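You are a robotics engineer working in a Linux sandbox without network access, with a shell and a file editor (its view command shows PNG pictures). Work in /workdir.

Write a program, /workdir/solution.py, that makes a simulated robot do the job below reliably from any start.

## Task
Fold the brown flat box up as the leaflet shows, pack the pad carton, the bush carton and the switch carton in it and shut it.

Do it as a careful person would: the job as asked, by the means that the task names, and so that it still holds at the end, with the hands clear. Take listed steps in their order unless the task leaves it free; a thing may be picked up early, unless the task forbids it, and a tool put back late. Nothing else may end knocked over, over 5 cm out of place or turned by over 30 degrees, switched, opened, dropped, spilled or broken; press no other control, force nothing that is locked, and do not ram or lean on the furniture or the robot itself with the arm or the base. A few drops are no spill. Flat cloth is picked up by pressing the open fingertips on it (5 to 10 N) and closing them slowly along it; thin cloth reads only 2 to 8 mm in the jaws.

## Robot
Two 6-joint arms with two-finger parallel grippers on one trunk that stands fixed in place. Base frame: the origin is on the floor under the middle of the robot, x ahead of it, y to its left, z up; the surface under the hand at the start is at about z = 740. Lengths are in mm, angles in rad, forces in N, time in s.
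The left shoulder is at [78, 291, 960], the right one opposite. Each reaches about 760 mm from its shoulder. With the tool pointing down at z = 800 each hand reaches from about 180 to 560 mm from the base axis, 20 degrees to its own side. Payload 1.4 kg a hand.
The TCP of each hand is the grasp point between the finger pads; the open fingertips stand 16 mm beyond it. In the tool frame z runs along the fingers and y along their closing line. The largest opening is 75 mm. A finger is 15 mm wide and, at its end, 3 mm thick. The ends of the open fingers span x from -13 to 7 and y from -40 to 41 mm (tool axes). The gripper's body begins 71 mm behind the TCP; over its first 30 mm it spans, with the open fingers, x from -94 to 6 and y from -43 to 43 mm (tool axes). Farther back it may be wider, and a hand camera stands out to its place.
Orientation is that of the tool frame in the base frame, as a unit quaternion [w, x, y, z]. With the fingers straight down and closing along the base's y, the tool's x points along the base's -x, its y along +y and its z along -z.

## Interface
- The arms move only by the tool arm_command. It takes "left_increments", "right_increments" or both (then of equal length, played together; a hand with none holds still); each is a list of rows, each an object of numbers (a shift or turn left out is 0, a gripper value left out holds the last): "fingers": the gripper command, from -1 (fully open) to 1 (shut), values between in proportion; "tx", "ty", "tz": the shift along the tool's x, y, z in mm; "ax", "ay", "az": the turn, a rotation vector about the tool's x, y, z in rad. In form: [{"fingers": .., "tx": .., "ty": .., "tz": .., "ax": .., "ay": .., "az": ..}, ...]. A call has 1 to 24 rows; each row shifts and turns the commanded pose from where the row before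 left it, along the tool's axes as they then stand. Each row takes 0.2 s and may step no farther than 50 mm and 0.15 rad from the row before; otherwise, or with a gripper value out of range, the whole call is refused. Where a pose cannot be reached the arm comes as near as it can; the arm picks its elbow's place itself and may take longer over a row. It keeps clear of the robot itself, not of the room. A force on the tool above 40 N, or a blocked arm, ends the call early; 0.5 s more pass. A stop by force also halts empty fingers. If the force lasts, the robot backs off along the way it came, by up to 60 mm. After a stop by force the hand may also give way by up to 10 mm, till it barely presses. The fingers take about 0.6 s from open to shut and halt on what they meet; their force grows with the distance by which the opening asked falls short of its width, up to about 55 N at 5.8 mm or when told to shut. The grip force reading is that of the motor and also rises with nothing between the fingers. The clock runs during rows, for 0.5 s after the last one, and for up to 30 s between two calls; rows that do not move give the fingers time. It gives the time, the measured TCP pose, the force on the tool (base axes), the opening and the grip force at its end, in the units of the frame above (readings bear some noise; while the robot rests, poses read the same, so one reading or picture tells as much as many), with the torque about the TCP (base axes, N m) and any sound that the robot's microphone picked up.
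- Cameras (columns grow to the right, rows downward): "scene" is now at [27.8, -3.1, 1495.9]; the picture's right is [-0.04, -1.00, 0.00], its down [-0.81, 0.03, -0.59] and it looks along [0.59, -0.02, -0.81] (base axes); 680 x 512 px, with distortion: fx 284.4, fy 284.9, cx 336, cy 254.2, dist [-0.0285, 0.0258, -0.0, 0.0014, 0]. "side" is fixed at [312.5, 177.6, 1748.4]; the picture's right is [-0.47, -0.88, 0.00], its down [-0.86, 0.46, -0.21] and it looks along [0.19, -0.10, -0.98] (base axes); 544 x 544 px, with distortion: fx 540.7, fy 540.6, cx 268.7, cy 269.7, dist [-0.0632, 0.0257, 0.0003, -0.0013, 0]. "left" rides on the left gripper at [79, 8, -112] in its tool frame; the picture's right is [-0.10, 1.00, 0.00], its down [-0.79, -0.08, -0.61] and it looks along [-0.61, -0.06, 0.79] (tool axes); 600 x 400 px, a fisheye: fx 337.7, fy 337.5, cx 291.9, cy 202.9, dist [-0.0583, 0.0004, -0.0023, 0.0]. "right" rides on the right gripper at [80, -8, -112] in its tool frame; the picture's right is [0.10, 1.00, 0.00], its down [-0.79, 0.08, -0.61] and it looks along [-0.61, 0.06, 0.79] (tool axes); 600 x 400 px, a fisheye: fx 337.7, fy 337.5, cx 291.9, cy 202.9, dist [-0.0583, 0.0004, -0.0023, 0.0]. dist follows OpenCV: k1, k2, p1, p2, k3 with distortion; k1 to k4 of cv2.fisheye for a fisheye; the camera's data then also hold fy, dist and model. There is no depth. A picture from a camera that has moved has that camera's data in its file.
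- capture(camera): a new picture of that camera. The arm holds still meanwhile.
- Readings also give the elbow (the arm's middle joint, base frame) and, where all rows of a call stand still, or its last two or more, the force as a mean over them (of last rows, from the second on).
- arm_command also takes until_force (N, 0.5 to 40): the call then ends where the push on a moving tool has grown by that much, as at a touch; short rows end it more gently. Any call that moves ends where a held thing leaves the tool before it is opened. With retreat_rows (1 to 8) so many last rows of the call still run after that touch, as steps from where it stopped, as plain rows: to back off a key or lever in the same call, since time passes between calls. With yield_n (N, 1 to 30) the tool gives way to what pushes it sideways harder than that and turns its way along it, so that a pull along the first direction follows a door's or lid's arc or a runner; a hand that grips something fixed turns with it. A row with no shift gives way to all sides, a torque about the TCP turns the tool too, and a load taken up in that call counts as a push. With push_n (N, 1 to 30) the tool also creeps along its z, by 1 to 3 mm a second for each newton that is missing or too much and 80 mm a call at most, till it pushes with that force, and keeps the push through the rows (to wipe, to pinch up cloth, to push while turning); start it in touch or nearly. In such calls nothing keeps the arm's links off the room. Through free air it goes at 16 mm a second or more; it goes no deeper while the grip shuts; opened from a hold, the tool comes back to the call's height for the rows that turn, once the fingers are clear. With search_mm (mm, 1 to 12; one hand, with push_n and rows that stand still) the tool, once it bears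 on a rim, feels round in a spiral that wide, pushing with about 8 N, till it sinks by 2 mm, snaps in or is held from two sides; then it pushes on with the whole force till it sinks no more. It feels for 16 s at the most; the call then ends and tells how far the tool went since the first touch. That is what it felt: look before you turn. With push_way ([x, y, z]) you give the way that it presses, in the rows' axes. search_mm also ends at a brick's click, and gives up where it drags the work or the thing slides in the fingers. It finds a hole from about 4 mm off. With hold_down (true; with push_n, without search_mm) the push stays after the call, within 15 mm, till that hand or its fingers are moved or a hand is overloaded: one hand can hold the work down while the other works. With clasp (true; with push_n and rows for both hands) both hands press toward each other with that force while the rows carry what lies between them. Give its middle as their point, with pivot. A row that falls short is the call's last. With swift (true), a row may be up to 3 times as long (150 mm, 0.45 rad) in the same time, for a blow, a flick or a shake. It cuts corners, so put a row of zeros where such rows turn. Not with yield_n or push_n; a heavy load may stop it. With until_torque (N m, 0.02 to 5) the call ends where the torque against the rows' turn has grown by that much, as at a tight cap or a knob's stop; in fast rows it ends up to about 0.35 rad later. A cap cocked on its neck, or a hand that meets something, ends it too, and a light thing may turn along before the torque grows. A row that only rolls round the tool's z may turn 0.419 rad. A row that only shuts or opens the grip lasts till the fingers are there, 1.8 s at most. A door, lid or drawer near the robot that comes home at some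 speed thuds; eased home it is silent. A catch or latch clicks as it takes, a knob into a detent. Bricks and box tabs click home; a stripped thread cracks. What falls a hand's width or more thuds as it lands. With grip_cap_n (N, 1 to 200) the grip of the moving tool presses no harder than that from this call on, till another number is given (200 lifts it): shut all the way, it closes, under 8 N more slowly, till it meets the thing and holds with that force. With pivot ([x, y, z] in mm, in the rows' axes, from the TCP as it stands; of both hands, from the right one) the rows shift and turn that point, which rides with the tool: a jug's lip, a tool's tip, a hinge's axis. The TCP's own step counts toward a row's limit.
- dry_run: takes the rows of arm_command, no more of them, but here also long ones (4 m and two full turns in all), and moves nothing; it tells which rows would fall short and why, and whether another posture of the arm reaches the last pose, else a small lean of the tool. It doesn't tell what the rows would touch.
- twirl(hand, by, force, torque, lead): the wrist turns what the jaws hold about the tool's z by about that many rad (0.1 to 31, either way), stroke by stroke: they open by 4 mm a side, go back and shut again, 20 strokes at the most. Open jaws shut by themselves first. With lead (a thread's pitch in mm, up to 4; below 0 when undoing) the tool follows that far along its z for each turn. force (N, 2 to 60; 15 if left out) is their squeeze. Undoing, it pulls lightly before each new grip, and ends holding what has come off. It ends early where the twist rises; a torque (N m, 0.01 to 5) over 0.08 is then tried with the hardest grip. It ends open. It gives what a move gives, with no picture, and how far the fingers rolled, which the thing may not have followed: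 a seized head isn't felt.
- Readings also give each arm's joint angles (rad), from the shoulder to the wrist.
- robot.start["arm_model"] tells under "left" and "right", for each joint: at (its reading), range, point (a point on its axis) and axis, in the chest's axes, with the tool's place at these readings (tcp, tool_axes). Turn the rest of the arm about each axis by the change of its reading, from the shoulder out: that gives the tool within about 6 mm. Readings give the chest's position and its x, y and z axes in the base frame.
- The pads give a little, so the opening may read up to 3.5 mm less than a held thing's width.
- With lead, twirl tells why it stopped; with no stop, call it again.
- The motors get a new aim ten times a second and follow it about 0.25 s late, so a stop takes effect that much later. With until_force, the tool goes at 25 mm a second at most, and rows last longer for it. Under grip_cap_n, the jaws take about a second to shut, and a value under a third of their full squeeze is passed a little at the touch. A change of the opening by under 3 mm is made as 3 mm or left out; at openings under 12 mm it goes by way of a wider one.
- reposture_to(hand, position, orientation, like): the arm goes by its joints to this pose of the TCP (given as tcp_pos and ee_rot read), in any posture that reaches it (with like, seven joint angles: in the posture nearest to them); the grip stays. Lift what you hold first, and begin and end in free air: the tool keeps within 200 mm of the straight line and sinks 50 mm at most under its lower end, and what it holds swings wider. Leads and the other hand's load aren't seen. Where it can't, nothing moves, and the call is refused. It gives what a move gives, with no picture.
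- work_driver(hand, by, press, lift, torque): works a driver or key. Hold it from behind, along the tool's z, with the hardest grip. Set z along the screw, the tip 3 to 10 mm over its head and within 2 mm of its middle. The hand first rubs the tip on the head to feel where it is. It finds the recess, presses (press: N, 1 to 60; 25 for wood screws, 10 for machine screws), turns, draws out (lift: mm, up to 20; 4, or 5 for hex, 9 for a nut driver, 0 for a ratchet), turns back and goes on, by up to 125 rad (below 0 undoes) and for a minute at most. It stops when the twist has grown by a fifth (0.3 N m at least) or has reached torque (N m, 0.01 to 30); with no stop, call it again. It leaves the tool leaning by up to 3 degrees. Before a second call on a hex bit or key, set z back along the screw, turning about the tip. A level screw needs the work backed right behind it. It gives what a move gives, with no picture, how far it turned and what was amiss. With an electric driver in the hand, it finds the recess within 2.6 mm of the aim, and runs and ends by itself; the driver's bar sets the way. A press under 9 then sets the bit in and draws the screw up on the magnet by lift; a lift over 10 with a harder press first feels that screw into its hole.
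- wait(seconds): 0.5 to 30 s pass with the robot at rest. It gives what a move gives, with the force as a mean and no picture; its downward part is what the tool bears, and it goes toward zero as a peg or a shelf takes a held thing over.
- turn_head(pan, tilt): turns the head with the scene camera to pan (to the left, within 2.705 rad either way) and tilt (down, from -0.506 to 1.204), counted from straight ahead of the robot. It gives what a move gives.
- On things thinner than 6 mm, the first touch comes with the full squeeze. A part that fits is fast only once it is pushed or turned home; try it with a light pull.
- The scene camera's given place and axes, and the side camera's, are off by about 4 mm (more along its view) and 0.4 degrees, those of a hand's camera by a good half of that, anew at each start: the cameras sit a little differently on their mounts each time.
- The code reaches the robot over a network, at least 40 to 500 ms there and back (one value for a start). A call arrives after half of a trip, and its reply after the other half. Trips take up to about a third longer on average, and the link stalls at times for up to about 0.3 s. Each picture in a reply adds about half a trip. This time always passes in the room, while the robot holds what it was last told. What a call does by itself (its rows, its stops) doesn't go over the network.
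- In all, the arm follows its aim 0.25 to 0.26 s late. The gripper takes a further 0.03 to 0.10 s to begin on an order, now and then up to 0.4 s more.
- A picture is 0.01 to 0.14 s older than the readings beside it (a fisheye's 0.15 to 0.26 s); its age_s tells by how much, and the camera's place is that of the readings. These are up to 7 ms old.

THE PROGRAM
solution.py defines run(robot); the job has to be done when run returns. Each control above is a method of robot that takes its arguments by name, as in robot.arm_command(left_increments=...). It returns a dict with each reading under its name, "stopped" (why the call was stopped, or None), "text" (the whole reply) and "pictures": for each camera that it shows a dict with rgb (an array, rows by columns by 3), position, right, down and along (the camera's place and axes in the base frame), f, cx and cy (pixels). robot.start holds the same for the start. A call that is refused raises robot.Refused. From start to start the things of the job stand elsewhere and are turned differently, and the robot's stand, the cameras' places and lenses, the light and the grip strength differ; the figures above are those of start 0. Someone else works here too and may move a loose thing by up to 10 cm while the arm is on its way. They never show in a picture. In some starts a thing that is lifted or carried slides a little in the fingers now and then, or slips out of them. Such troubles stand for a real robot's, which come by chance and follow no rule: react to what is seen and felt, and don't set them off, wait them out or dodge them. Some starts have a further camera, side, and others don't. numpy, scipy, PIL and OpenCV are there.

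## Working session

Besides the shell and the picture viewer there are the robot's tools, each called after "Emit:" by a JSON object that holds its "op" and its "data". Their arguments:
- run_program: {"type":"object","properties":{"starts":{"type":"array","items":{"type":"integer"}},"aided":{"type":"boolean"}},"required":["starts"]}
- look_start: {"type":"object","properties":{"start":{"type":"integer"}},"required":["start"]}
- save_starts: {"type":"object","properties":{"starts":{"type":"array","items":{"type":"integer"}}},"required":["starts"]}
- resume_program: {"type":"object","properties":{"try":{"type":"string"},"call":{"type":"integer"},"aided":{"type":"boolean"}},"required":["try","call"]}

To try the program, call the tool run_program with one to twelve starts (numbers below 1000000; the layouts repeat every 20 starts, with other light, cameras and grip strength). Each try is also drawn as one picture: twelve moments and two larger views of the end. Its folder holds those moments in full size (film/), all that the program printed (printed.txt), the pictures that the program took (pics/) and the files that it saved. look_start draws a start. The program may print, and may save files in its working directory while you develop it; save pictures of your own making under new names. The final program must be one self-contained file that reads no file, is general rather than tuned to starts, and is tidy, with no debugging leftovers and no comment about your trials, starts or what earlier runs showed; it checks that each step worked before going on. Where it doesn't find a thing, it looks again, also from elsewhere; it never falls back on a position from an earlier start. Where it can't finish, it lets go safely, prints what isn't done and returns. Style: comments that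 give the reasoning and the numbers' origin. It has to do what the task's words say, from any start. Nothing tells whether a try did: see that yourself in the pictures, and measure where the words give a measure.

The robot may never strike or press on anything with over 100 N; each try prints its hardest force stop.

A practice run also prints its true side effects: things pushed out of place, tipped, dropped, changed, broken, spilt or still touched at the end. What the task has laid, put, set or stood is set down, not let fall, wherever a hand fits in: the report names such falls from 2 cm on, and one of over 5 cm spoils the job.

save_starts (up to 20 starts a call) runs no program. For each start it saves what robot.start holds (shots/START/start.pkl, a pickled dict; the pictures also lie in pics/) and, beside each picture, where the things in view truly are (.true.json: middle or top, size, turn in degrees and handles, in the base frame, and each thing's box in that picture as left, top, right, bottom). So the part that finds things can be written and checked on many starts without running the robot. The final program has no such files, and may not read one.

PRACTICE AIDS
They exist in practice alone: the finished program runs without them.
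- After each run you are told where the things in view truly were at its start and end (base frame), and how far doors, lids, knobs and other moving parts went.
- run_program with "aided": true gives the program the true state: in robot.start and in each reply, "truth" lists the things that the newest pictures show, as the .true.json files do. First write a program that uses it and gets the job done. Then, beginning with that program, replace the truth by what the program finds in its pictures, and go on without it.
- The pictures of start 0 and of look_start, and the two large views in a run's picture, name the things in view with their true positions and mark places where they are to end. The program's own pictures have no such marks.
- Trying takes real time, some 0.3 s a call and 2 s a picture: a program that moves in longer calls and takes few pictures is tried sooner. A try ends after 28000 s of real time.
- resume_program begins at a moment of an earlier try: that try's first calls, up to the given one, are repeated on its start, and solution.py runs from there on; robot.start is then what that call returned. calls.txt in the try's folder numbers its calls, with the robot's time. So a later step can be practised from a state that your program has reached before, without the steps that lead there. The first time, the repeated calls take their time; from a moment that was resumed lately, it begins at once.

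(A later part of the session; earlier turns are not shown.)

Emit:
{"op": "run_program", "data": {"starts": [1058,1063,1064,1065,1066,1068,1069,1070,1071,1072,1078,1079]}}

```text
start 1058: the program ran to its end; ended at 1084 s after 528 calls; force stops 0; side effects: none; picture: runs/149_start1058/film.png
truly, at the start (base frame, mm): brown flat box middle [399.0, -122.0, 741.0], turned -163.0 degrees; pad carton middle [372.0, 364.0, 748.0], turned 118.0 degrees; brown flat box inside top [399.0, -123.0, 743.0], turned -163.0 degrees; bush carton middle [519.0, -498.0, 750.0], turned -134.0 degrees; switch carton middle [660.0, -454.0, 751.0], turned 147.0 degrees; brown flat box inner wall middle [354.0, 26.0, 741.0], turned to -0.0 degrees (shut 90.0, open 0.0); brown flat box right front ear middle [249.0, -66.0, 741.0], turned to -0.0 degrees (shut 90.0, open 0.0); brown flat box wall top middle [362.0, -1.0, 741.0], turned to -0.0 degrees (shut 90.0, open 0.0); brown flat box front wall middle [370.0, -29.0, 741.0], turned to -0.0 degrees (shut 90.0, open 0.0); brown flat box right side middle [277.0, -159.0, 741.0], turned to 0.0 degrees (shut 90.0, open 0.0); brown flat box left front ear middle [492.0, 9.0, 741.0], turned to -0.0 degrees (shut 90.0, open 0.0); brown flat box right lid wing middle [344.0, -340.0, 741.0], turned to 0.0 degrees (shut 90.0, open 0.0); brown flat box left side middle [520.0, -85.0, 741.0], turned to 0.0 degrees (shut 90.0, open 0.0); brown flat box right back ear middle [306.0, -251.0, 741.0], turned to 0.0 degrees (shut 90.0, open 0.0); brown flat box back wall middle [427.0, -215.0, 741.0], turned to -0.0 degrees (shut 90.0, open 0.0); brown flat box lid flap middle [480.0, -386.0, 741.0], turned to 0.0 degrees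 (shut 90.0, open 0.0)
truly, at the end (base frame, mm): brown flat box middle [370.0, -2.0, 741.0], turned -180.0 degrees; pad carton middle [370.0, -5.0, 751.0], turned 89.0 degrees; brown flat box inside top [370.0, -3.0, 743.0], turned -180.0 degrees; bush carton middle [429.0, -3.0, 753.0], turned -89.0 degrees; switch carton middle [315.0, 0.0, 754.0], turned -90.0 degrees; brown flat box wall top middle [370.0, 67.0, 793.0], turned to 82.5 degrees (shut 90.0, open 0.0); brown flat box right front ear middle [298.0, 67.0, 767.0], turned to 89.6 degrees (shut 90.0, open 0.0); brown flat box front wall middle [370.0, 70.0, 767.0], turned to 89.5 degrees (shut 90.0, open 0.0); brown flat box right back ear middle [298.0, -70.0, 766.0], turned to 90.5 degrees (shut 90.0, open 0.0); brown flat box back wall middle [370.0, -74.0, 767.0], turned to 87.7 degrees (shut 90.0, open 0.0); brown flat box inner wall middle [370.0, 63.0, 768.0], turned to 96.7 degrees (shut 90.0, open 0.0); brown flat box lid flap middle [370.0, 59.0, 768.0], turned to 86.2 degrees (shut 90.0, open 0.0); brown flat box left front ear middle [442.0, 67.0, 767.0], turned to 89.6 degrees (shut 90.0, open 0.0); brown flat box left back ear middle [443.0, -70.0, 767.0], turned to 89.6 degrees (shut 90.0, open 0.0)
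truly, parts that move: brown flat box inner wall turns from 90 (shut) to 0 (open) degrees: -0 at the start, -0 to 117.2 on the way, 96.7 at the end; brown flat box right front ear turns from 90 (shut) to 0 (open) degrees: -0 at the start, -27.4 to 166.2 on the way, 89.6 at the end; brown flat box wall top turns from 90 (shut) to 0 (open) degrees: -0 at the start, -0.2 to 98.4 on the way, 82.5 at the end; brown flat box front wall turns from 90 (shut) to 0 (open) degrees: -0 at the start, -6.6 to 90.8 on the way, 89.5 at the end; brown flat box right side turns from 90 (shut) to 0 (open) degrees: 0 at the start, 0 to 146 on the way, 91 at the end; brown flat box left front ear turns from 90 (shut) to 0 (open) degrees: -0 at the start, -34.2 to 154.7 on the way, 89.6 at the end; brown flat box right lid wing turns from 90 (shut) to 0 (open) degrees: 0 at the start, -0.1 to 154.8 on the way, 90.9 at the end; brown flat box left side turns from 90 (shut) to 0 (open) degrees: 0 at the start, 0 to 148.3 on the way, 89.8 at the end
The box is folded, packed and shut.

start 1063: the program ran to its end; ended at 1010 s after 513 calls; force stops 0; side effects: none; picture: runs/149_start1063/film.png
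truly, at the start (base frame, mm): brown flat box middle [371.0, -137.0, 741.0], turned 152.0 degrees; pad carton middle [528.0, 155.0, 748.0], turned -164.0 degrees; brown flat box inside top [371.0, -138.0, 743.0], turned 152.0 degrees; bush carton middle [579.0, -421.0, 750.0], turned -161.0 degrees; switch carton middle [492.0, -386.0, 751.0], turned 1.0 degrees; brown flat box right front ear middle [306.0, 10.0, 741.0], turned to -0.0 degrees (shut 90.0, open 0.0); brown flat box right side middle [260.0, -76.0, 741.0], turned to 0.0 degrees (shut 90.0, open 0.0); brown flat box front wall middle [418.0, -51.0, 741.0], turned to -0.0 degrees (shut 90.0, open 0.0); brown flat box wall top middle [431.0, -26.0, 741.0], turned to -0.0 degrees (shut 90.0, open 0.0); brown flat box right back ear middle [214.0, -161.0, 741.0], turned to 0.0 degrees (shut 90.0, open 0.0); brown flat box inner wall middle [445.0, -1.0, 741.0], turned to -0.0 degrees (shut 90.0, open 0.0); brown flat box back wall middle [325.0, -222.0, 741.0], turned to -0.0 degrees (shut 90.0, open 0.0); brown flat box lid flap middle [240.0, -380.0, 741.0], turned to 0.0 degrees (shut 90.0, open 0.0); brown flat box right lid wing middle [178.0, -250.0, 741.0], turned to 0.0 degrees (shut 90.0, open 0.0); brown flat box left front ear middle [530.0, -111.0, 741.0], turned to -0.0 degrees (shut 90.0, open 0.0); brown flat box left side middle [483.0, -197.0, 741.0], turned to 0.0 degrees (shut 90.0, open 0.0)
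truly, at the end (base frame, mm): brown flat box middle [367.0, 8.0, 741.0], turned -180.0 degrees; pad carton middle [365.0, 2.0, 751.0], turned 90.0 degrees; brown flat box inside top [368.0, 6.0, 743.0], turned -180.0 degrees; bush carton middle [426.0, -1.0, 753.0], turned -89.0 degrees; switch carton middle [308.0, 3.0, 754.0], turned 91.0 degrees; brown flat box wall top middle [367.0, 77.0, 793.0], turned to 84.2 degrees (shut 90.0, open 0.0); brown flat box right front ear middle [295.0, 76.0, 766.0], turned to 89.6 degrees (shut 90.0, open 0.0); brown flat box front wall middle [367.0, 80.0, 767.0], turned to 89.5 degrees (shut 90.0, open 0.0); brown flat box right back ear middle [296.0, -60.0, 766.0], turned to 92.2 degrees (shut 90.0, open 0.0); brown flat box inner wall middle [367.0, 73.0, 768.0], turned to 95.0 degrees (shut 90.0, open 0.0); brown flat box back wall middle [368.0, -65.0, 767.0], turned to 87.8 degrees (shut 90.0, open 0.0); brown flat box lid flap middle [367.0, 68.0, 768.0], turned to 86.2 degrees (shut 90.0, open 0.0); brown flat box left front ear middle [439.0, 77.0, 766.0], turned to 89.6 degrees (shut 90.0, open 0.0); brown flat box left back ear middle [440.0, -59.0, 766.0], turned to 91.7 degrees (shut 90.0, open 0.0)
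truly, parts that move: brown flat box right front ear turns from 90 (shut) to 0 (open) degrees: -0 at the start, -60.2 to 166.1 on the way, 89.6 at the end; brown flat box right side turns from 90 (shut) to 0 (open) degrees: 0 at the start, 0 to 155.2 on the way, 91.3 at the end; brown flat box front wall turns from 90 (shut) to 0 (open) degrees: -0 at the start, -5.2 to 90.7 on the way, 89.5 at the end; brown flat box wall top turns from 90 (shut) to 0 (open) degrees: -0 at the start, -0.2 to 98.7 on the way, 84.2 at the end; brown flat box right back ear turns from 90 (shut) to 0 (open) degrees: 0 at the start, -60.2 to 166 on the way, 92.2 at the end; brown flat box inner wall turns from 90 (shut) to 0 (open) degrees: -0 at the start, -0 to 110.4 on the way, 95 at the end; brown flat box back wall turns from 90 (shut) to 0 (open) degrees: -0 at the start, -9.6 to 90.5 on the way, 87.8 at the end; brown flat box lid flap turns from 90 (shut) to 0 (open) degrees: 0 at the start, -19.8 to 122.9 on the way, 86.2 at the end
The box is folded, packed and shut.

start 1064: the program ran to its end; ended at 1025 s after 543 calls; force stops 0; side effects: none; picture: runs/149_start1064/film.png
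truly, at the start (base frame, mm): brown flat box middle [295.0, -14.0, 741.0], turned -178.0 degrees; pad carton middle [271.0, 326.0, 748.0], turned 116.0 degrees; brown flat box inside top [295.0, -16.0, 743.0], turned -178.0 degrees; bush carton middle [503.0, -250.0, 750.0], turned -6.0 degrees; switch carton middle [396.0, -402.0, 751.0], turned 65.0 degrees; brown flat box front wall middle [291.0, 83.0, 741.0], turned to -0.0 degrees (shut 90.0, open 0.0); brown flat box wall top middle [290.0, 112.0, 741.0], turned to -0.0 degrees (shut 90.0, open 0.0); brown flat box inner wall middle [289.0, 140.0, 741.0], turned to -0.0 degrees (shut 90.0, open 0.0); brown flat box left front ear middle [418.0, 89.0, 741.0], turned to -0.0 degrees (shut 90.0, open 0.0); brown flat box left side middle [422.0, -9.0, 741.0], turned to 0.0 degrees (shut 90.0, open 0.0); brown flat box lid middle [303.0, -203.0, 741.0], turned to 0.0 degrees (shut 90.0, open 0.0); brown flat box right front ear middle [164.0, 78.0, 741.0], turned to -0.0 degrees (shut 90.0, open 0.0); brown flat box lid flap middle [306.0, -291.0, 741.0], turned to 0.0 degrees (shut 90.0, open 0.0); brown flat box left lid wing middle [419.0, -202.0, 741.0], turned to 0.0 degrees (shut 90.0, open 0.0); brown flat box back wall middle [299.0, -111.0, 741.0], turned to -0.0 degrees (shut 90.0, open 0.0); brown flat box right side middle [168.0, -19.0, 741.0], turned to 0.0 degrees (shut 90.0, open 0.0)
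truly, at the end (base frame, mm): brown flat box middle [370.0, -6.0, 741.0], turned -180.0 degrees; pad carton middle [372.0, -8.0, 751.0], turned 90.0 degrees; brown flat box inside top [370.0, -7.0, 743.0], turned -180.0 degrees; brown flat box wall top middle [370.0, 63.0, 793.0], turned to 84.7 degrees (shut 90.0, open 0.0); brown flat box right back ear middle [298.0, -74.0, 766.0], turned to 90.0 degrees (shut 90.0, open 0.0); brown flat box right front ear middle [298.0, 63.0, 766.0], turned to 89.6 degrees (shut 90.0, open 0.0); brown flat box back wall middle [371.0, -78.0, 767.0], turned to 87.6 degrees (shut 90.0, open 0.0); brown flat box front wall middle [370.0, 66.0, 767.0], turned to 89.5 degrees (shut 90.0, open 0.0); brown flat box inner wall middle [370.0, 59.0, 768.0], turned to 94.5 degrees (shut 90.0, open 0.0); brown flat box lid flap middle [370.0, 55.0, 768.0], turned to 86.1 degrees (shut 90.0, open 0.0); brown flat box left front ear middle [442.0, 63.0, 766.0], turned to 89.6 degrees (shut 90.0, open 0.0); brown flat box left back ear middle [443.0, -74.0, 766.0], turned to 89.9 degrees (shut 90.0, open 0.0)
truly, parts that move: brown flat box front wall turns from 90 (shut) to 0 (open) degrees: -0 at the start, -8.6 to 91 on the way, 89.5 at the end; brown flat box wall top turns from 90 (shut) to 0 (open) degrees: -0 at the start, -0.2 to 98.7 on the way, 84.7 at the end; brown flat box inner wall turns from 90 (shut) to 0 (open) degrees: -0 at the start, -0 to 110.2 on the way, 94.5 at the end; brown flat box left front ear turns from 90 (shut) to 0 (open) degrees: -0 at the start, -71 to 158.5 on the way, 89.6 at the end; brown flat box left side turns from 90 (shut) to 0 (open) degrees: 0 at the start, 0 to 158.6 on the way, 91.3 at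 the end; brown flat box lid turns from 90 (shut) to 0 (open) degrees: 0 at the start, -1.7 to 93.7 on the way, 93.7 at the end; brown flat box right front ear turns from 90 (shut) to 0 (open) degrees: -0 at the start, -26.3 to 166.1 on the way, 89.6 at the end; brown flat box lid flap turns from 90 (shut) to 0 (open) degrees: 0 at the start, -20.1 to 124 on the way, 86.1 at the end
pack the pad carton: a finger has come down on the pad carton
pack the pad carton: the pad carton does not lie in the box
The box is folded, packed and shut.

start 1065: the program ran to its end; ended at 1100 s after 551 calls; force stops 0; side effects: none; picture: runs/149_start1065/film.png
truly, at the start (base frame, mm): brown flat box middle [336.0, -81.0, 741.0], turned 167.0 degrees; pad carton middle [535.0, 195.0, 748.0], turned -36.0 degrees; brown flat box inside top [336.0, -83.0, 743.0], turned 167.0 degrees; bush carton middle [541.0, -308.0, 750.0], turned -63.0 degrees; switch carton middle [542.0, -86.0, 751.0], turned -76.0 degrees; brown flat box back wall middle [314.0, -176.0, 741.0], turned to -0.0 degrees (shut 90.0, open 0.0); brown flat box right front ear middle [234.0, 43.0, 741.0], turned to -0.0 degrees (shut 90.0, open 0.0); brown flat box lid middle [294.0, -265.0, 741.0], turned to -0.0 degrees (shut 90.0, open 0.0); brown flat box wall top middle [365.0, 42.0, 741.0], turned to -0.0 degrees (shut 90.0, open 0.0); brown flat box front wall middle [358.0, 14.0, 741.0], turned to -0.0 degrees (shut 90.0, open 0.0); brown flat box left back ear middle [438.0, -204.0, 741.0], turned to 0.0 degrees (shut 90.0, open 0.0); brown flat box inner wall middle [371.0, 70.0, 741.0], turned to -0.0 degrees (shut 90.0, open 0.0); brown flat box left lid wing middle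 [406.0, -294.0, 741.0], turned to 0.0 degrees (shut 90.0, open 0.0); brown flat box right side middle [212.0, -52.0, 741.0], turned to 0.0 degrees (shut 90.0, open 0.0); brown flat box left side middle [460.0, -110.0, 741.0], turned to 0.0 degrees (shut 90.0, open 0.0); brown flat box right back ear middle [191.0, -147.0, 741.0], turned to 0.0 degrees (shut 90.0, open 0.0)
truly, at the end (base frame, mm): brown flat box middle [369.0, 3.0, 741.0], turned -180.0 degrees; pad carton middle [368.0, -3.0, 751.0], turned -89.0 degrees; brown flat box inside top [369.0, 2.0, 743.0], turned -180.0 degrees; switch carton middle [312.0, -2.0, 754.0], turned 91.0 degrees; brown flat box wall top middle [368.0, 72.0, 793.0], turned to 84.5 degrees (shut 90.0, open 0.0); brown flat box right front ear middle [296.0, 71.0, 766.0], turned to 89.6 degrees (shut 90.0, open 0.0); brown flat box front wall middle [368.0, 75.0, 767.0], turned to 89.5 degrees (shut 90.0, open 0.0); brown flat box right back ear middle [297.0, -65.0, 766.0], turned to 91.1 degrees (shut 90.0, open 0.0); brown flat box back wall middle [369.0, -69.0, 767.0], turned to 87.7 degrees (shut 90.0, open 0.0); brown flat box inner wall middle [368.0, 68.0, 768.0], turned to 94.7 degrees (shut 90.0, open 0.0); brown flat box lid flap middle [368.0, 64.0, 768.0], turned to 86.1 degrees (shut 90.0, open 0.0); brown flat box left front ear middle [440.0, 72.0, 766.0], turned to 89.6 degrees (shut 90.0, open 0.0); brown flat box left back ear middle [442.0, -64.0, 766.0], turned to 91.0 degrees (shut 90.0, open 0.0)
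truly, parts that move: brown flat box back wall turns from 90 (shut) to 0 (open) degrees: -0 at the start, -8.5 to 90.5 on the way, 87.7 at the end; brown flat box right front ear turns from 90 (shut) to 0 (open) degrees: -0 at the start, -34.5 to 165.8 on the way, 89.6 at the end; brown flat box lid turns from 90 (shut) to 0 (open) degrees: -0 at the start, -1.9 to 93.6 on the way, 93.6 at the end; brown flat box wall top turns from 90 (shut) to 0 (open) degrees: -0 at the start, -0.2 to 98.7 on the way, 84.5 at the end; brown flat box front wall turns from 90 (shut) to 0 (open) degrees: -0 at the start, -3.8 to 90.8 on the way, 89.5 at the end; brown flat box left back ear turns from 90 (shut) to 0 (open) degrees: 0 at the start, -75.6 to 156 on the way, 91 at the end; brown flat box inner wall turns from 90 (shut) to 0 (open) degrees: -0 at the start, -0 to 110.4 on the way, 94.7 at the end; brown flat box left lid wing turns from 90 (shut) to 0 (open) degrees: 0 at the start, -0.6 to 157.4 on the way, 92.1 at the end
The box is folded, packed and shut.

start 1066: the program ran to its end; ended at 1288 s after 636 calls; force stops 1, the hardest at 40 N; side effects: none; picture: runs/149_start1066/film.png
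truly, at the start (base frame, mm): brown flat box middle [304.0, -101.0, 741.0], turned 169.0 degrees; pad carton middle [391.0, 236.0, 748.0], turned -143.0 degrees; brown flat box inside top [304.0, -103.0, 743.0], turned 169.0 degrees; bush carton middle [342.0, -546.0, 750.0], turned 17.0 degrees; switch carton middle [470.0, -445.0, 751.0], turned 177.0 degrees; brown flat box front wall middle [323.0, -6.0, 741.0], turned to -0.0 degrees (shut 90.0, open 0.0); brown flat box wall top middle [329.0, 23.0, 741.0], turned to -0.0 degrees (shut 90.0, open 0.0); brown flat box inner wall middle [334.0, 50.0, 741.0], turned to -0.0 degrees (shut 90.0, open 0.0); brown flat box right front ear middle [198.0, 19.0, 741.0], turned to -0.0 degrees (shut 90.0, open 0.0); brown flat box right side middle [179.0, -76.0, 741.0], turned to 0.0 degrees (shut 90.0, open 0.0); brown flat box left front ear middle [448.0, -30.0, 741.0], turned to -0.0 degrees (shut 90.0, open 0.0); brown flat box back wall middle [285.0, -197.0, 741.0], turned to -0.0 degrees (shut 90.0, open 0.0); brown flat box left side middle [429.0, -126.0, 741.0], turned to 0.0 degrees (shut 90.0, open 0.0); brown flat box right back ear middle [161.0, -171.0, 741.0], turned to 0.0 degrees (shut 90.0, open 0.0); brown flat box lid flap middle [250.0, -373.0, 741.0], turned to 0.0 degrees (shut 90.0, open 0.0); brown flat box left back ear middle [410.0, -221.0, 741.0], turned to 0.0 degrees (shut 90.0, open 0.0)
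truly, at the end (base frame, mm): brown flat box middle [372.0, -1.0, 741.0], turned 179.0 degrees; pad carton middle [373.0, -4.0, 751.0], turned 87.0 degrees; brown flat box inside top [372.0, -3.0, 743.0], turned 179.0 degrees; bush carton middle [431.0, -8.0, 753.0], turned -91.0 degrees; switch carton middle [315.0, 0.0, 754.0], turned -92.0 degrees; brown flat box wall top middle [374.0, 67.0, 793.0], turned to 80.3 degrees (shut 90.0, open 0.0); brown flat box right front ear middle [302.0, 69.0, 766.0], turned to 89.6 degrees (shut 90.0, open 0.0); brown flat box front wall middle [374.0, 71.0, 767.0], turned to 89.5 degrees (shut 90.0, open 0.0); brown flat box inner wall middle [373.0, 63.0, 769.0], turned to 98.8 degrees (shut 90.0, open 0.0); brown flat box right back ear middle [298.0, -68.0, 766.0], turned to 89.8 degrees (shut 90.0, open 0.0); brown flat box back wall middle [371.0, -74.0, 767.0], turned to 87.6 degrees (shut 90.0, open 0.0); brown flat box lid flap middle [373.0, 59.0, 768.0], turned to 86.0 degrees (shut 90.0, open 0.0); brown flat box left front ear middle [446.0, 66.0, 767.0], turned to 89.6 degrees (shut 90.0, open 0.0); brown flat box left back ear middle [443.0, -71.0, 767.0], turned to 89.5 degrees (shut 90.0, open 0.0)
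truly, parts that move: brown flat box front wall turns from 90 (shut) to 0 (open) degrees: -0 at the start, -7.7 to 90.6 on the way, 89.5 at the end; brown flat box wall top turns from 90 (shut) to 0 (open) degrees: -0 at the start, -0.3 to 98.6 on the way, 80.3 at the end; brown flat box inner wall turns from 90 (shut) to 0 (open) degrees: -0 at the start, -0 to 115.6 on the way, 98.8 at the end; brown flat box right front ear turns from 90 (shut) to 0 (open) degrees: -0 at the start, -29.3 to 164.6 on the way, 89.6 at the end; brown flat box right side turns from 90 (shut) to 0 (open) degrees: 0 at the start, 0 to 147.1 on the way, 91 at the end; brown flat box left front ear turns from 90 (shut) to 0 (open) degrees: -0 at the start, -72.8 to 146.6 on the way, 89.6 at the end; brown flat box back wall turns from 90 (shut) to 0 (open) degrees: -0 at the start, -15.5 to 90.5 on the way, 87.6 at the end; brown flat box left side turns from 90 (shut) to 0 (open) degrees: 0 at the start, 0 to 159.1 on the way, 90.5 at the end
fold up the far side: stopped in row 1 (left hand): the arm was blocked (hand on something outside); the commanded pose is now the measured one
fold up the far side: ('side', -1) stands at 11 degrees
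fold in the front ears: ('ear', -1, -1) stands at 73 degrees
fold in the front ears: ('ear', -1, -1) stands at 84 degrees
The box is folded, packed and shut.

start 1068: the program ran to its end; ended at 1079 s after 530 calls; force stops 0; side effects: none; picture: runs/149_start1068/film.png
truly, at the start (base frame, mm): brown flat box middle [375.0, -43.0, 741.0], turned 166.0 degrees; pad carton middle [607.0, 274.0, 748.0], turned -127.0 degrees; brown flat box inside top [374.0, -45.0, 743.0], turned 166.0 degrees; bush carton middle [419.0, -402.0, 750.0], turned -11.0 degrees; switch carton middle [446.0, -513.0, 751.0], turned 72.0 degrees; brown flat box lid flap middle [309.0, -312.0, 741.0], turned to 0.0 degrees (shut 90.0, open 0.0); brown flat box lid middle [330.0, -227.0, 741.0], turned to -0.0 degrees (shut 90.0, open 0.0); brown flat box left lid wing middle [442.0, -258.0, 741.0], turned to 0.0 degrees (shut 90.0, open 0.0); brown flat box right lid wing middle [216.0, -202.0, 741.0], turned to 0.0 degrees (shut 90.0, open 0.0); brown flat box right front ear middle [275.0, 82.0, 741.0], turned to -0.0 degrees (shut 90.0, open 0.0); brown flat box right side middle [251.0, -13.0, 741.0], turned to 0.0 degrees (shut 90.0, open 0.0); brown flat box back wall middle [352.0, -138.0, 741.0], turned to -0.0 degrees (shut 90.0, open 0.0); brown flat box front wall middle [398.0, 51.0, 741.0], turned to -0.0 degrees (shut 90.0, open 0.0); brown flat box wall top middle [405.0, 79.0, 741.0], turned to -0.0 degrees (shut 90.0, open 0.0); brown flat box inner wall middle [411.0, 107.0, 741.0], turned to -0.0 degrees (shut 90.0, open 0.0); brown flat box right back ear middle [228.0, -107.0, 741.0], turned to 0.0 degrees (shut 90.0, open 0.0)
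truly, at the end (base frame, mm): brown flat box middle [370.0, 6.0, 741.0], turned -180.0 degrees; pad carton middle [369.0, 3.0, 751.0], turned 91.0 degrees; brown flat box inside top [370.0, 5.0, 743.0], turned -180.0 degrees; bush carton middle [428.0, 7.0, 753.0], turned 90.0 degrees; switch carton middle [315.0, 6.0, 754.0], turned -90.0 degrees; brown flat box wall top middle [370.0, 75.0, 793.0], turned to 81.3 degrees (shut 90.0, open 0.0); brown flat box right front ear middle [298.0, 75.0, 766.0], turned to 89.6 degrees (shut 90.0, open 0.0); brown flat box front wall middle [370.0, 78.0, 767.0], turned to 89.5 degrees (shut 90.0, open 0.0); brown flat box inner wall middle [370.0, 71.0, 768.0], turned to 97.8 degrees (shut 90.0, open 0.0); brown flat box right back ear middle [298.0, -62.0, 766.0], turned to 89.7 degrees (shut 90.0, open 0.0); brown flat box lid flap middle [370.0, 67.0, 768.0], turned to 86.2 degrees (shut 90.0, open 0.0); brown flat box back wall middle [370.0, -66.0, 767.0], turned to 87.6 degrees (shut 90.0, open 0.0); brown flat box left front ear middle [441.0, 75.0, 766.0], turned to 89.6 degrees (shut 90.0, open 0.0); brown flat box left back ear middle [443.0, -62.0, 766.0], turned to 89.7 degrees (shut 90.0, open 0.0)
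truly, parts that move: brown flat box lid flap turns from 90 (shut) to 0 (open) degrees: 0 at the start, -20.4 to 123.3 on the way, 86.2 at the end; brown flat box lid turns from 90 (shut) to 0 (open) degrees: -0 at the start, -1.5 to 93.6 on the way, 93.6 at the end; brown flat box left lid wing turns from 90 (shut) to 0 (open) degrees: 0 at the start, 0 to 158.1 on the way, 93.6 at the end; brown flat box right lid wing turns from 90 (shut) to 0 (open) degrees: 0 at the start, 0 to 156.7 on the way, 93.4 at the end; brown flat box right front ear turns from 90 (shut) to 0 (open) degrees: -0 at the start, -29.2 to 165.2 on the way, 89.6 at the end; brown flat box right side turns from 90 (shut) to 0 (open) degrees: 0 at the start, 0 to 147.1 on the way, 91.1 at the end; brown flat box back wall turns from 90 (shut) to 0 (open) degrees: -0 at the start, -10.4 to 90.5 on the way, 87.6 at the end; brown flat box front wall turns from 90 (shut) to 0 (open) degrees: -0 at the start, -7.5 to 91 on the way, 89.5 at the end
pack the switch carton: the right hand shut on nothing
pack the switch carton: the switch carton does not lie in the box
The box is folded, packed and shut.

start 1069: the program ran to its end; ended at 1213 s after 559 calls; force stops 0; side effects: none; picture: runs/149_start1069/film.png
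truly, at the start (base frame, mm): brown flat box middle [355.0, 121.0, 741.0], turned -165.0 degrees; pad carton middle [384.0, 497.0, 748.0], turned -124.0 degrees; brown flat box inside top [356.0, 120.0, 743.0], turned -165.0 degrees; bush carton middle [355.0, -316.0, 750.0], turned -28.0 degrees; switch carton middle [445.0, -251.0, 751.0], turned 69.0 degrees; brown flat box right lid wing middle [294.0, -95.0, 741.0], turned to 0.0 degrees (shut 90.0, open 0.0); brown flat box right back ear middle [259.0, -6.0, 741.0], turned to 0.0 degrees (shut 90.0, open 0.0); brown flat box lid middle [406.0, -61.0, 741.0], turned to -0.0 degrees (shut 90.0, open 0.0); brown flat box back wall middle [381.0, 28.0, 741.0], turned to -0.0 degrees (shut 90.0, open 0.0); brown flat box front wall middle [329.0, 215.0, 741.0], turned to -0.0 degrees (shut 90.0, open 0.0); brown flat box right side middle [233.0, 87.0, 741.0], turned to 0.0 degrees (shut 90.0, open 0.0); brown flat box wall top middle [322.0, 243.0, 741.0], turned to -0.0 degrees (shut 90.0, open 0.0); brown flat box right front ear middle [207.0, 181.0, 741.0], turned to -0.0 degrees (shut 90.0, open 0.0); brown flat box inner wall middle [314.0, 270.0, 741.0], turned to -0.0 degrees (shut 90.0, open 0.0); brown flat box lid flap middle [429.0, -145.0, 741.0], turned to 0.0 degrees (shut 90.0, open 0.0); brown flat box left front ear middle [452.0, 249.0, 741.0], turned to -0.0 degrees (shut 90.0, open 0.0)
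truly, at the end (base frame, mm): brown flat box middle [365.0, -4.0, 741.0], turned -179.0 degrees; pad carton middle [365.0, -6.0, 751.0], turned 91.0 degrees; brown flat box inside top [365.0, -6.0, 743.0], turned -179.0 degrees; bush carton middle [424.0, -9.0, 753.0], turned 91.0 degrees; switch carton middle [308.0, -7.0, 754.0], turned -89.0 degrees; brown flat box wall top middle [364.0, 65.0, 793.0], turned to 83.7 degrees (shut 90.0, open 0.0); brown flat box right back ear middle [293.0, -73.0, 767.0], turned to 89.6 degrees (shut 90.0, open 0.0); brown flat box right front ear middle [291.0, 63.0, 767.0], turned to 89.6 degrees (shut 90.0, open 0.0); brown flat box back wall middle [366.0, -77.0, 767.0], turned to 87.6 degrees (shut 90.0, open 0.0); brown flat box front wall middle [364.0, 68.0, 767.0], turned to 89.5 degrees (shut 90.0, open 0.0); brown flat box inner wall middle [364.0, 61.0, 768.0], turned to 95.5 degrees (shut 90.0, open 0.0); brown flat box lid flap middle [364.0, 56.0, 769.0], turned to 86.3 degrees (shut 90.0, open 0.0); brown flat box left front ear middle [435.0, 66.0, 766.0], turned to 89.6 degrees (shut 90.0, open 0.0); brown flat box left back ear middle [438.0, -71.0, 766.0], turned to 89.9 degrees (shut 90.0, open 0.0)
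truly, parts that move: brown flat box right lid wing turns from 90 (shut) to 0 (open) degrees: 0 at the start, 0 to 158.2 on the way, 92.8 at the end; brown flat box right back ear turns from 90 (shut) to 0 (open) degrees: 0 at the start, -34.9 to 157.4 on the way, 89.6 at the end; brown flat box lid turns from 90 (shut) to 0 (open) degrees: -0 at the start, -1.1 to 93.5 on the way, 93.5 at the end; brown flat box back wall turns from 90 (shut) to 0 (open) degrees: -0 at the start, -8.5 to 90.5 on the way, 87.6 at the end; brown flat box front wall turns from 90 (shut) to 0 (open) degrees: -0 at the start, -7.2 to 90.7 on the way, 89.5 at the end; brown flat box right side turns from 90 (shut) to 0 (open) degrees: 0 at the start, 0 to 148.4 on the way, 89.6 at the end; brown flat box wall top turns from 90 (shut) to 0 (open) degrees: -0 at the start, -0.3 to 98.5 on the way, 83.7 at the end; brown flat box right front ear turns from 90 (shut) to 0 (open) degrees: -0 at the start, -34.9 to 165.5 on the way, 89.6 at the end
The box is folded, packed and shut.

start 1070: the program ran to its end; ended at 1203 s after 547 calls; force stops 0; side effects: none; picture: runs/149_start1070/film.png
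truly, at the start (base frame, mm): brown flat box middle [443.0, 50.0, 741.0], turned 158.0 degrees; pad carton middle [398.0, 358.0, 748.0], turned 176.0 degrees; brown flat box inside top [442.0, 49.0, 743.0], turned 158.0 degrees; bush carton middle [504.0, -366.0, 750.0], turned -2.0 degrees; switch carton middle [586.0, -403.0, 751.0], turned 154.0 degrees; brown flat box right side middle [325.0, 97.0, 741.0], turned to 0.0 degrees (shut 90.0, open 0.0); brown flat box lid flap middle [341.0, -207.0, 741.0], turned to 0.0 degrees (shut 90.0, open 0.0); brown flat box lid middle [373.0, -126.0, 741.0], turned to -0.0 degrees (shut 90.0, open 0.0); brown flat box right back ear middle [289.0, 7.0, 741.0], turned to 0.0 degrees (shut 90.0, open 0.0); brown flat box right front ear middle [361.0, 188.0, 741.0], turned to -0.0 degrees (shut 90.0, open 0.0); brown flat box right lid wing middle [264.0, -86.0, 741.0], turned to 0.0 degrees (shut 90.0, open 0.0); brown flat box left lid wing middle [480.0, -171.0, 741.0], turned to 0.0 degrees (shut 90.0, open 0.0); brown flat box back wall middle [407.0, -40.0, 741.0], turned to -0.0 degrees (shut 90.0, open 0.0); brown flat box front wall middle [479.0, 141.0, 741.0], turned to -0.0 degrees (shut 90.0, open 0.0); brown flat box wall top middle [489.0, 168.0, 741.0], turned to -0.0 degrees (shut 90.0, open 0.0); brown flat box inner wall middle [500.0, 194.0, 741.0], turned to -0.0 degrees (shut 90.0, open 0.0)
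truly, at the end (base frame, mm): brown flat box middle [396.0, 4.0, 741.0], turned -180.0 degrees; pad carton middle [395.0, 0.0, 751.0], turned 90.0 degrees; brown flat box inside top [396.0, 3.0, 743.0], turned -180.0 degrees; bush carton middle [454.0, 5.0, 753.0], turned 91.0 degrees; switch carton middle [335.0, 5.0, 754.0], turned -90.0 degrees; brown flat box wall top middle [396.0, 73.0, 793.0], turned to 83.2 degrees (shut 90.0, open 0.0); brown flat box right front ear middle [324.0, 73.0, 767.0], turned to 89.6 degrees (shut 90.0, open 0.0); brown flat box front wall middle [396.0, 76.0, 767.0], turned to 89.5 degrees (shut 90.0, open 0.0); brown flat box inner wall middle [396.0, 69.0, 768.0], turned to 95.9 degrees (shut 90.0, open 0.0); brown flat box right back ear middle [324.0, -64.0, 767.0], turned to 90.2 degrees (shut 90.0, open 0.0); brown flat box lid flap middle [396.0, 65.0, 768.0], turned to 86.1 degrees (shut 90.0, open 0.0); brown flat box back wall middle [397.0, -68.0, 767.0], turned to 87.7 degrees (shut 90.0, open 0.0); brown flat box left front ear middle [469.0, 73.0, 767.0], turned to 89.6 degrees (shut 90.0, open 0.0)
truly, parts that move: brown flat box right side turns from 90 (shut) to 0 (open) degrees: 0 at the start, 0 to 151.7 on the way, 90.2 at the end; brown flat box lid flap turns from 90 (shut) to 0 (open) degrees: 0 at the start, -19.7 to 123.5 on the way, 86.1 at the end; brown flat box lid turns from 90 (shut) to 0 (open) degrees: -0 at the start, -1.7 to 93.7 on the way, 93.7 at the end; brown flat box right back ear turns from 90 (shut) to 0 (open) degrees: 0 at the start, -47.6 to 158.4 on the way, 90.2 at the end; brown flat box right front ear turns from 90 (shut) to 0 (open) degrees: -0 at the start, -47.7 to 166.2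 on the way, 89.6 at the end; brown flat box right lid wing turns from 90 (shut) to 0 (open) degrees: 0 at the start, 0 to 157.7 on the way, 93.2 at the end; brown flat box left lid wing turns from 90 (shut) to 0 (open) degrees: 0 at the start, -0.3 to 158.6 on the way, 91.7 at the end; brown flat box back wall turns from 90 (shut) to 0 (open) degrees: -0 at the start, -1.1 to 90.5 on the way, 87.7 at the end
pack the switch carton: the right hand shut on nothing
pack the switch carton: the switch carton does not lie in the box
The box is folded, packed and shut.

start 1071: the program ran to its end; ended at 1215 s after 552 calls; force stops 0; side effects: none; picture: runs/149_start1071/film.png
truly, at the start (base frame, mm): brown flat box middle [356.0, 7.0, 741.0], turned 39.0 degrees; pad carton middle [311.0, 376.0, 748.0], turned 164.0 degrees; brown flat box inside top [355.0, 8.0, 743.0], turned 39.0 degrees; bush carton middle [397.0, -226.0, 750.0], turned -14.0 degrees; switch carton middle [510.0, -332.0, 751.0], turned 177.0 degrees; brown flat box left front ear middle [320.0, -149.0, 741.0], turned to -0.0 degrees (shut 90.0, open 0.0); brown flat box inner wall middle [454.0, -113.0, 741.0], turned to -0.0 degrees (shut 90.0, open 0.0); brown flat box wall top middle [436.0, -91.0, 741.0], turned to -0.0 degrees (shut 90.0, open 0.0); brown flat box front wall middle [418.0, -68.0, 741.0], turned to -0.0 degrees (shut 90.0, open 0.0); brown flat box left side middle [258.0, -74.0, 741.0], turned to 0.0 degrees (shut 90.0, open 0.0); brown flat box back wall middle [295.0, 82.0, 741.0], turned to -0.0 degrees (shut 90.0, open 0.0); brown flat box lid middle [236.0, 153.0, 741.0], turned to -0.0 degrees (shut 90.0, open 0.0); brown flat box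 left back ear middle [197.0, 1.0, 741.0], turned to 0.0 degrees (shut 90.0, open 0.0); brown flat box left lid wing middle [144.0, 82.0, 741.0], turned to 0.0 degrees (shut 90.0, open 0.0); brown flat box right back ear middle [393.0, 162.0, 741.0], turned to 0.0 degrees (shut 90.0, open 0.0); brown flat box right lid wing middle [324.0, 229.0, 741.0], turned to 0.0 degrees (shut 90.0, open 0.0)
truly, at the end (base frame, mm): brown flat box middle [369.0, 0.0, 741.0], turned 0.0 degrees; pad carton middle [370.0, 1.0, 751.0], turned 90.0 degrees; brown flat box inside top [369.0, 2.0, 743.0], turned 0.0 degrees; bush carton middle [430.0, 4.0, 753.0], turned 91.0 degrees; brown flat box wall top middle [370.0, -68.0, 793.0], turned to 81.5 degrees (shut 90.0, open 0.0); brown flat box left back ear middle [296.0, 68.0, 766.0], turned to 89.5 degrees (shut 90.0, open 0.0); brown flat box left front ear middle [298.0, -69.0, 767.0], turned to 89.6 degrees (shut 90.0, open 0.0); brown flat box back wall middle [369.0, 73.0, 767.0], turned to 87.6 degrees (shut 90.0, open 0.0); brown flat box front wall middle [370.0, -71.0, 767.0], turned to 89.5 degrees (shut 90.0, open 0.0); brown flat box inner wall middle [370.0, -64.0, 768.0], turned to 97.6 degrees (shut 90.0, open 0.0); brown flat box lid flap middle [370.0, -60.0, 768.0], turned to 86.0 degrees (shut 90.0, open 0.0); brown flat box right front ear middle [442.0, -68.0, 767.0], turned to 89.6 degrees (shut 90.0, open 0.0)
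truly, parts that move: brown flat box left front ear turns from 90 (shut) to 0 (open) degrees: -0 at the start, -28.1 to 165.9 on the way, 89.6 at the end; brown flat box inner wall turns from 90 (shut) to 0 (open) degrees: -0 at the start, -0 to 120 on the way, 97.6 at the end; brown flat box wall top turns from 90 (shut) to 0 (open) degrees: -0 at the start, -0.3 to 98.7 on the way, 81.5 at the end; brown flat box front wall turns from 90 (shut) to 0 (open) degrees: -0 at the start, -8.3 to 90.9 on the way, 89.5 at the end; brown flat box left side turns from 90 (shut) to 0 (open) degrees: 0 at the start, 0 to 146.9 on the way, 91 at the end; brown flat box back wall turns from 90 (shut) to 0 (open) degrees: -0 at the start, -11.1 to 90.5 on the way, 87.6 at the end; brown flat box lid turns from 90 (shut) to 0 (open) degrees: -0 at the start, -1.8 to 93.7 on the way, 93.7 at the end; brown flat box left back ear turns from 90 (shut) to 0 (open) degrees: 0 at the start, -28 to 157.5 on the way, 89.5 at the end
pack the bush carton: the right hand shut on nothing
pack the bush carton: the bush carton does not lie in the box
The box is folded, packed and shut.

start 1072: the program ran to its end; ended at 1400 s after 789 calls; force stops 0; side effects: none; picture: runs/149_start1072/film.png
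truly, at the start (base frame, mm): brown flat box middle [466.0, -64.0, 741.0], turned 13.0 degrees; pad carton middle [497.0, 339.0, 748.0], turned -63.0 degrees; brown flat box inside top [466.0, -62.0, 743.0], turned 13.0 degrees; bush carton middle [436.0, -369.0, 750.0], turned 81.0 degrees; switch carton middle [304.0, -413.0, 751.0], turned -15.0 degrees; brown flat box left lid wing middle [310.0, 98.0, 741.0], turned to 0.0 degrees (shut 90.0, open 0.0); brown flat box left front ear middle [364.0, -187.0, 741.0], turned to -0.0 degrees (shut 90.0, open 0.0); brown flat box left back ear middle [321.0, 2.0, 741.0], turned to 0.0 degrees (shut 90.0, open 0.0); brown flat box left side middle [342.0, -92.0, 741.0], turned to 0.0 degrees (shut 90.0, open 0.0); brown flat box lid middle [424.0, 120.0, 741.0], turned to 0.0 degrees (shut 90.0, open 0.0); brown flat box back wall middle [444.0, 31.0, 741.0], turned to -0.0 degrees (shut 90.0, open 0.0); brown flat box wall top middle [494.0, -187.0, 741.0], turned to -0.0 degrees (shut 90.0, open 0.0); brown flat box front wall middle [488.0, -159.0, 741.0], turned to -0.0 degrees (shut 90.0, open 0.0); brown flat box inner wall middle [500.0, -215.0, 741.0], turned to -0.0 degrees (shut 90.0, open 0.0); brown flat box lid flap middle [404.0, 206.0, 741.0], turned to 0.0 degrees (shut 90.0, open 0.0); brown flat box right lid wing middle [536.0, 149.0, 741.0], turned to 0.0 degrees (shut 90.0, open 0.0)
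truly, at the end (base frame, mm): brown flat box middle [363.0, 6.0, 741.0], turned 0.0 degrees; pad carton middle [364.0, 8.0, 751.0], turned -90.0 degrees; brown flat box inside top [363.0, 8.0, 743.0], turned 0.0 degrees; bush carton middle [420.0, 8.0, 753.0], turned -89.0 degrees; switch carton middle [304.0, 9.0, 754.0], turned 92.0 degrees; brown flat box wall top middle [363.0, -63.0, 793.0], turned to 84.2 degrees (shut 90.0, open 0.0); brown flat box left back ear middle [289.0, 74.0, 767.0], turned to 90.1 degrees (shut 90.0, open 0.0); brown flat box left front ear middle [291.0, -63.0, 767.0], turned to 89.6 degrees (shut 90.0, open 0.0); brown flat box back wall middle [362.0, 78.0, 767.0], turned to 87.7 degrees (shut 90.0, open 0.0); brown flat box front wall middle [363.0, -66.0, 767.0], turned to 89.5 degrees (shut 90.0, open 0.0); brown flat box inner wall middle [363.0, -59.0, 768.0], turned to 95.0 degrees (shut 90.0, open 0.0); brown flat box lid flap middle [363.0, -54.0, 765.0], turned to 84.6 degrees (shut 90.0, open 0.0); brown flat box right back ear middle [435.0, 75.0, 766.0], turned to 90.1 degrees (shut 90.0, open 0.0); brown flat box right front ear middle [435.0, -62.0, 766.0], turned to 89.6 degrees (shut 90.0, open 0.0)
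truly, parts that move: brown flat box left lid wing turns from 90 (shut) to 0 (open) degrees: 0 at the start, 0 to 153.9 on the way, 91.7 at the end; brown flat box left front ear turns from 90 (shut) to 0 (open) degrees: -0 at the start, -42.5 to 166.3 on the way, 89.6 at the end; brown flat box left back ear turns from 90 (shut) to 0 (open) degrees: 0 at the start, -42.5 to 164.4 on the way, 90.1 at the end; brown flat box left side turns from 90 (shut) to 0 (open) degrees: 0 at the start, 0 to 150.3 on the way, 89.8 at the end; brown flat box lid turns from 90 (shut) to 0 (open) degrees: 0 at the start, -1.5 to 95.1 on the way, 95.1 at the end; brown flat box back wall turns from 90 (shut) to 0 (open) degrees: -0 at the start, -9.3 to 90.5 on the way, 87.7 at the end; brown flat box wall top turns from 90 (shut) to 0 (open) degrees: -0 at the start, -0.2 to 98.4 on the way, 84.2 at the end; brown flat box front wall turns from 90 (shut) to 0 (open) degrees: -0 at the start, -5.8 to 90.9 on the way, 89.5 at the end
fold up the far side: stopped in row 1 (right hand): the arm was blocked (hand on something outside); the commanded pose is now the measured one
fold up the far side: ('side', 1) stands at -7 degrees
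fold up the far side: the edge keeps slipping off the finger
fold up the far side: ('side', 1) stands at 26 degrees
fold up the far side: stopped in row 1 (right hand): the arm was blocked (hand on something outside); the commanded pose is now the measured one
fold up the far side: ('side', 1) stands at -11 degrees
fold up the far side: the edge keeps slipping off the finger
fold up the far side: ('side', 1) stands at 19 degrees
The box is folded, packed and shut.

start 1078: the program ran to its end; ended at 1183 s after 515 calls; force stops 0; side effects: none; picture: runs/149_start1078/film.png
truly, at the start (base frame, mm): brown flat box middle [399.0, -122.0, 741.0], turned -163.0 degrees; pad carton middle [372.0, 364.0, 748.0], turned 118.0 degrees; brown flat box inside top [399.0, -123.0, 743.0], turned -163.0 degrees; bush carton middle [519.0, -498.0, 750.0], turned -134.0 degrees; switch carton middle [660.0, -454.0, 751.0], turned 147.0 degrees; brown flat box right back ear middle [306.0, -251.0, 741.0], turned to 0.0 degrees (shut 90.0, open 0.0); brown flat box inner wall middle [354.0, 26.0, 741.0], turned to -0.0 degrees (shut 90.0, open 0.0); brown flat box right side middle [277.0, -159.0, 741.0], turned to 0.0 degrees (shut 90.0, open 0.0); brown flat box wall top middle [362.0, -1.0, 741.0], turned to -0.0 degrees (shut 90.0, open 0.0); brown flat box right lid wing middle [344.0, -340.0, 741.0], turned to 0.0 degrees (shut 90.0, open 0.0); brown flat box right front ear middle [249.0, -66.0, 741.0], turned to -0.0 degrees (shut 90.0, open 0.0); brown flat box back wall middle [427.0, -215.0, 741.0], turned to -0.0 degrees (shut 90.0, open 0.0); brown flat box front wall middle [370.0, -29.0, 741.0], turned to -0.0 degrees (shut 90.0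, open 0.0); brown flat box lid middle [454.0, -303.0, 741.0], turned to 0.0 degrees (shut 90.0, open 0.0); brown flat box left front ear middle [492.0, 9.0, 741.0], turned to -0.0 degrees (shut 90.0, open 0.0); brown flat box lid flap middle [480.0, -386.0, 741.0], turned to 0.0 degrees (shut 90.0, open 0.0)
truly, at the end (base frame, mm): brown flat box middle [366.0, -6.0, 741.0], turned 179.0 degrees; pad carton middle [365.0, -9.0, 751.0], turned 89.0 degrees; brown flat box inside top [366.0, -7.0, 743.0], turned 179.0 degrees; bush carton middle [423.0, -12.0, 753.0], turned 90.0 degrees; switch carton middle [306.0, -2.0, 754.0], turned -91.0 degrees; brown flat box wall top middle [367.0, 63.0, 793.0], turned to 80.3 degrees (shut 90.0, open 0.0); brown flat box right front ear middle [295.0, 63.0, 767.0], turned to 89.6 degrees (shut 90.0, open 0.0); brown flat box front wall middle [367.0, 66.0, 767.0], turned to 89.5 degrees (shut 90.0, open 0.0); brown flat box right back ear middle [293.0, -73.0, 767.0], turned to 90.9 degrees (shut 90.0, open 0.0); brown flat box back wall middle [365.0, -78.0, 767.0], turned to 87.7 degrees (shut 90.0, open 0.0); brown flat box inner wall middle [367.0, 59.0, 769.0], turned to 98.8 degrees (shut 90.0, open 0.0); brown flat box lid flap middle [367.0, 54.0, 768.0], turned to 86.0 degrees (shut 90.0, open 0.0); brown flat box left front ear middle [439.0, 62.0, 767.0], turned to 89.6 degrees (shut 90.0, open 0.0); brown flat box left back ear middle [438.0, -75.0, 767.0], turned to 90.5 degrees (shut 90.0, open 0.0)
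truly, parts that move: brown flat box right back ear turns from 90 (shut) to 0 (open) degrees: 0 at the start, -26.7 to 165.2 on the way, 90.9 at the end; brown flat box inner wall turns from 90 (shut) to 0 (open) degrees: -0 at the start, -0 to 119.9 on the way, 98.8 at the end; brown flat box right side turns from 90 (shut) to 0 (open) degrees: 0 at the start, 0 to 145.8 on the way, 90.7 at the end; brown flat box wall top turns from 90 (shut) to 0 (open) degrees: -0 at the start, -0.2 to 98.6 on the way, 80.3 at the end; brown flat box right lid wing turns from 90 (shut) to 0 (open) degrees: 0 at the start, 0 to 157.6 on the way, 91.8 at the end; brown flat box right front ear turns from 90 (shut) to 0 (open) degrees: -0 at the start, -26.8 to 166.3 on the way, 89.6 at the end; brown flat box back wall turns from 90 (shut) to 0 (open) degrees: -0 at the start, -1.2 to 90.5 on the way, 87.7 at the end; brown flat box front wall turns from 90 (shut) to 0 (open) degrees: -0 at the start, -5.1 to 90.8 on the way, 89.5 at the end
The box is folded, packed and shut.

start 1079: the program ran to its end; ended at 1131 s after 555 calls; force stops 0; side effects: none; picture: runs/149_start1079/film.png
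truly, at the start (base frame, mm): brown flat box middle [362.0, 166.0, 741.0], turned 152.0 degrees; pad carton middle [419.0, 461.0, 748.0], turned -111.0 degrees; brown flat box inside top [361.0, 165.0, 743.0], turned 152.0 degrees; bush carton middle [380.0, -187.0, 750.0], turned 165.0 degrees; switch carton middle [464.0, -70.0, 751.0], turned -70.0 degrees; brown flat box lid middle [273.0, -1.0, 741.0], turned to -0.0 degrees (shut 90.0, open 0.0); brown flat box lid flap middle [232.0, -78.0, 741.0], turned to 0.0 degrees (shut 90.0, open 0.0); brown flat box left lid wing middle [374.0, -58.0, 741.0], turned to 0.0 degrees (shut 90.0, open 0.0); brown flat box back wall middle [316.0, 80.0, 741.0], turned to -0.0 degrees (shut 90.0, open 0.0); brown flat box right side middle [250.0, 226.0, 741.0], turned to 0.0 degrees (shut 90.0, open 0.0); brown flat box right front ear middle [296.0, 312.0, 741.0], turned to -0.0 degrees (shut 90.0, open 0.0); brown flat box right lid wing middle [169.0, 51.0, 741.0], turned to 0.0 degrees (shut 90.0, open 0.0); brown flat box front wall middle [408.0, 252.0, 741.0], turned to -0.0 degrees (shut 90.0, open 0.0); brown flat box wall top middle [421.0, 277.0, 741.0], turned to -0.0 degrees (shut 90.0, open 0.0); brown flat box left back ear middle [429.0, 21.0, 741.0], turned to 0.0 degrees (shut 90.0, open 0.0); brown flat box inner wall middle [435.0, 302.0, 741.0], turned to -0.0 degrees (shut 90.0, open 0.0)
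truly, at the end (base frame, mm): brown flat box middle [372.0, -4.0, 741.0], turned 180.0 degrees; pad carton middle [370.0, -6.0, 751.0], turned 90.0 degrees; brown flat box inside top [372.0, -6.0, 743.0], turned 180.0 degrees; bush carton middle [430.0, -4.0, 753.0], turned -89.0 degrees; switch carton middle [314.0, -2.0, 754.0], turned 91.0 degrees; brown flat box wall top middle [372.0, 64.0, 793.0], turned to 84.2 degrees (shut 90.0, open 0.0); brown flat box right back ear middle [299.0, -73.0, 767.0], turned to 90.1 degrees (shut 90.0, open 0.0); brown flat box back wall middle [372.0, -77.0, 767.0], turned to 87.7 degrees (shut 90.0, open 0.0); brown flat box right front ear middle [300.0, 64.0, 767.0], turned to 89.6 degrees (shut 90.0, open 0.0); brown flat box front wall middle [372.0, 67.0, 767.0], turned to 89.5 degrees (shut 90.0, open 0.0); brown flat box inner wall middle [372.0, 60.0, 768.0], turned to 94.9 degrees (shut 90.0, open 0.0); brown flat box lid flap middle [372.0, 56.0, 768.0], turned to 86.1 degrees (shut 90.0, open 0.0); brown flat box left front ear middle [444.0, 64.0, 767.0], turned to 89.6 degrees (shut 90.0, open 0.0); brown flat box left back ear middle [445.0, -73.0, 767.0], turned to 90.1 degrees (shut 90.0, open 0.0)
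truly, parts that move: brown flat box lid turns from 90 (shut) to 0 (open) degrees: -0 at the start, -1.8 to 93.6 on the way, 93.6 at the end; brown flat box lid flap turns from 90 (shut) to 0 (open) degrees: 0 at the start, -19.7 to 123.8 on the way, 86.1 at the end; brown flat box left lid wing turns from 90 (shut) to 0 (open) degrees: 0 at the start, -0.3 to 156.9 on the way, 92.6 at the end; brown flat box back wall turns from 90 (shut) to 0 (open) degrees: -0 at the start, -1.1 to 90.5 on the way, 87.7 at the end; brown flat box right side turns from 90 (shut) to 0 (open) degrees: 0 at the start, 0 to 150.6 on the way, 90.3 at the end; brown flat box right front ear turns from 90 (shut) to 0 (open) degrees: -0 at the start, -43.8 to 165.2 on the way, 89.6 at the end; brown flat box right lid wing turns from 90 (shut) to 0 (open) degrees: 0 at the start, 0 to 156.2 on the way, 91.9 at the end; brown flat box front wall turns from 90 (shut) to 0 (open) degrees: -0 at the start, -6.6 to 90.7 on the way, 89.5 at the end
The box is folded, packed and shut.
```

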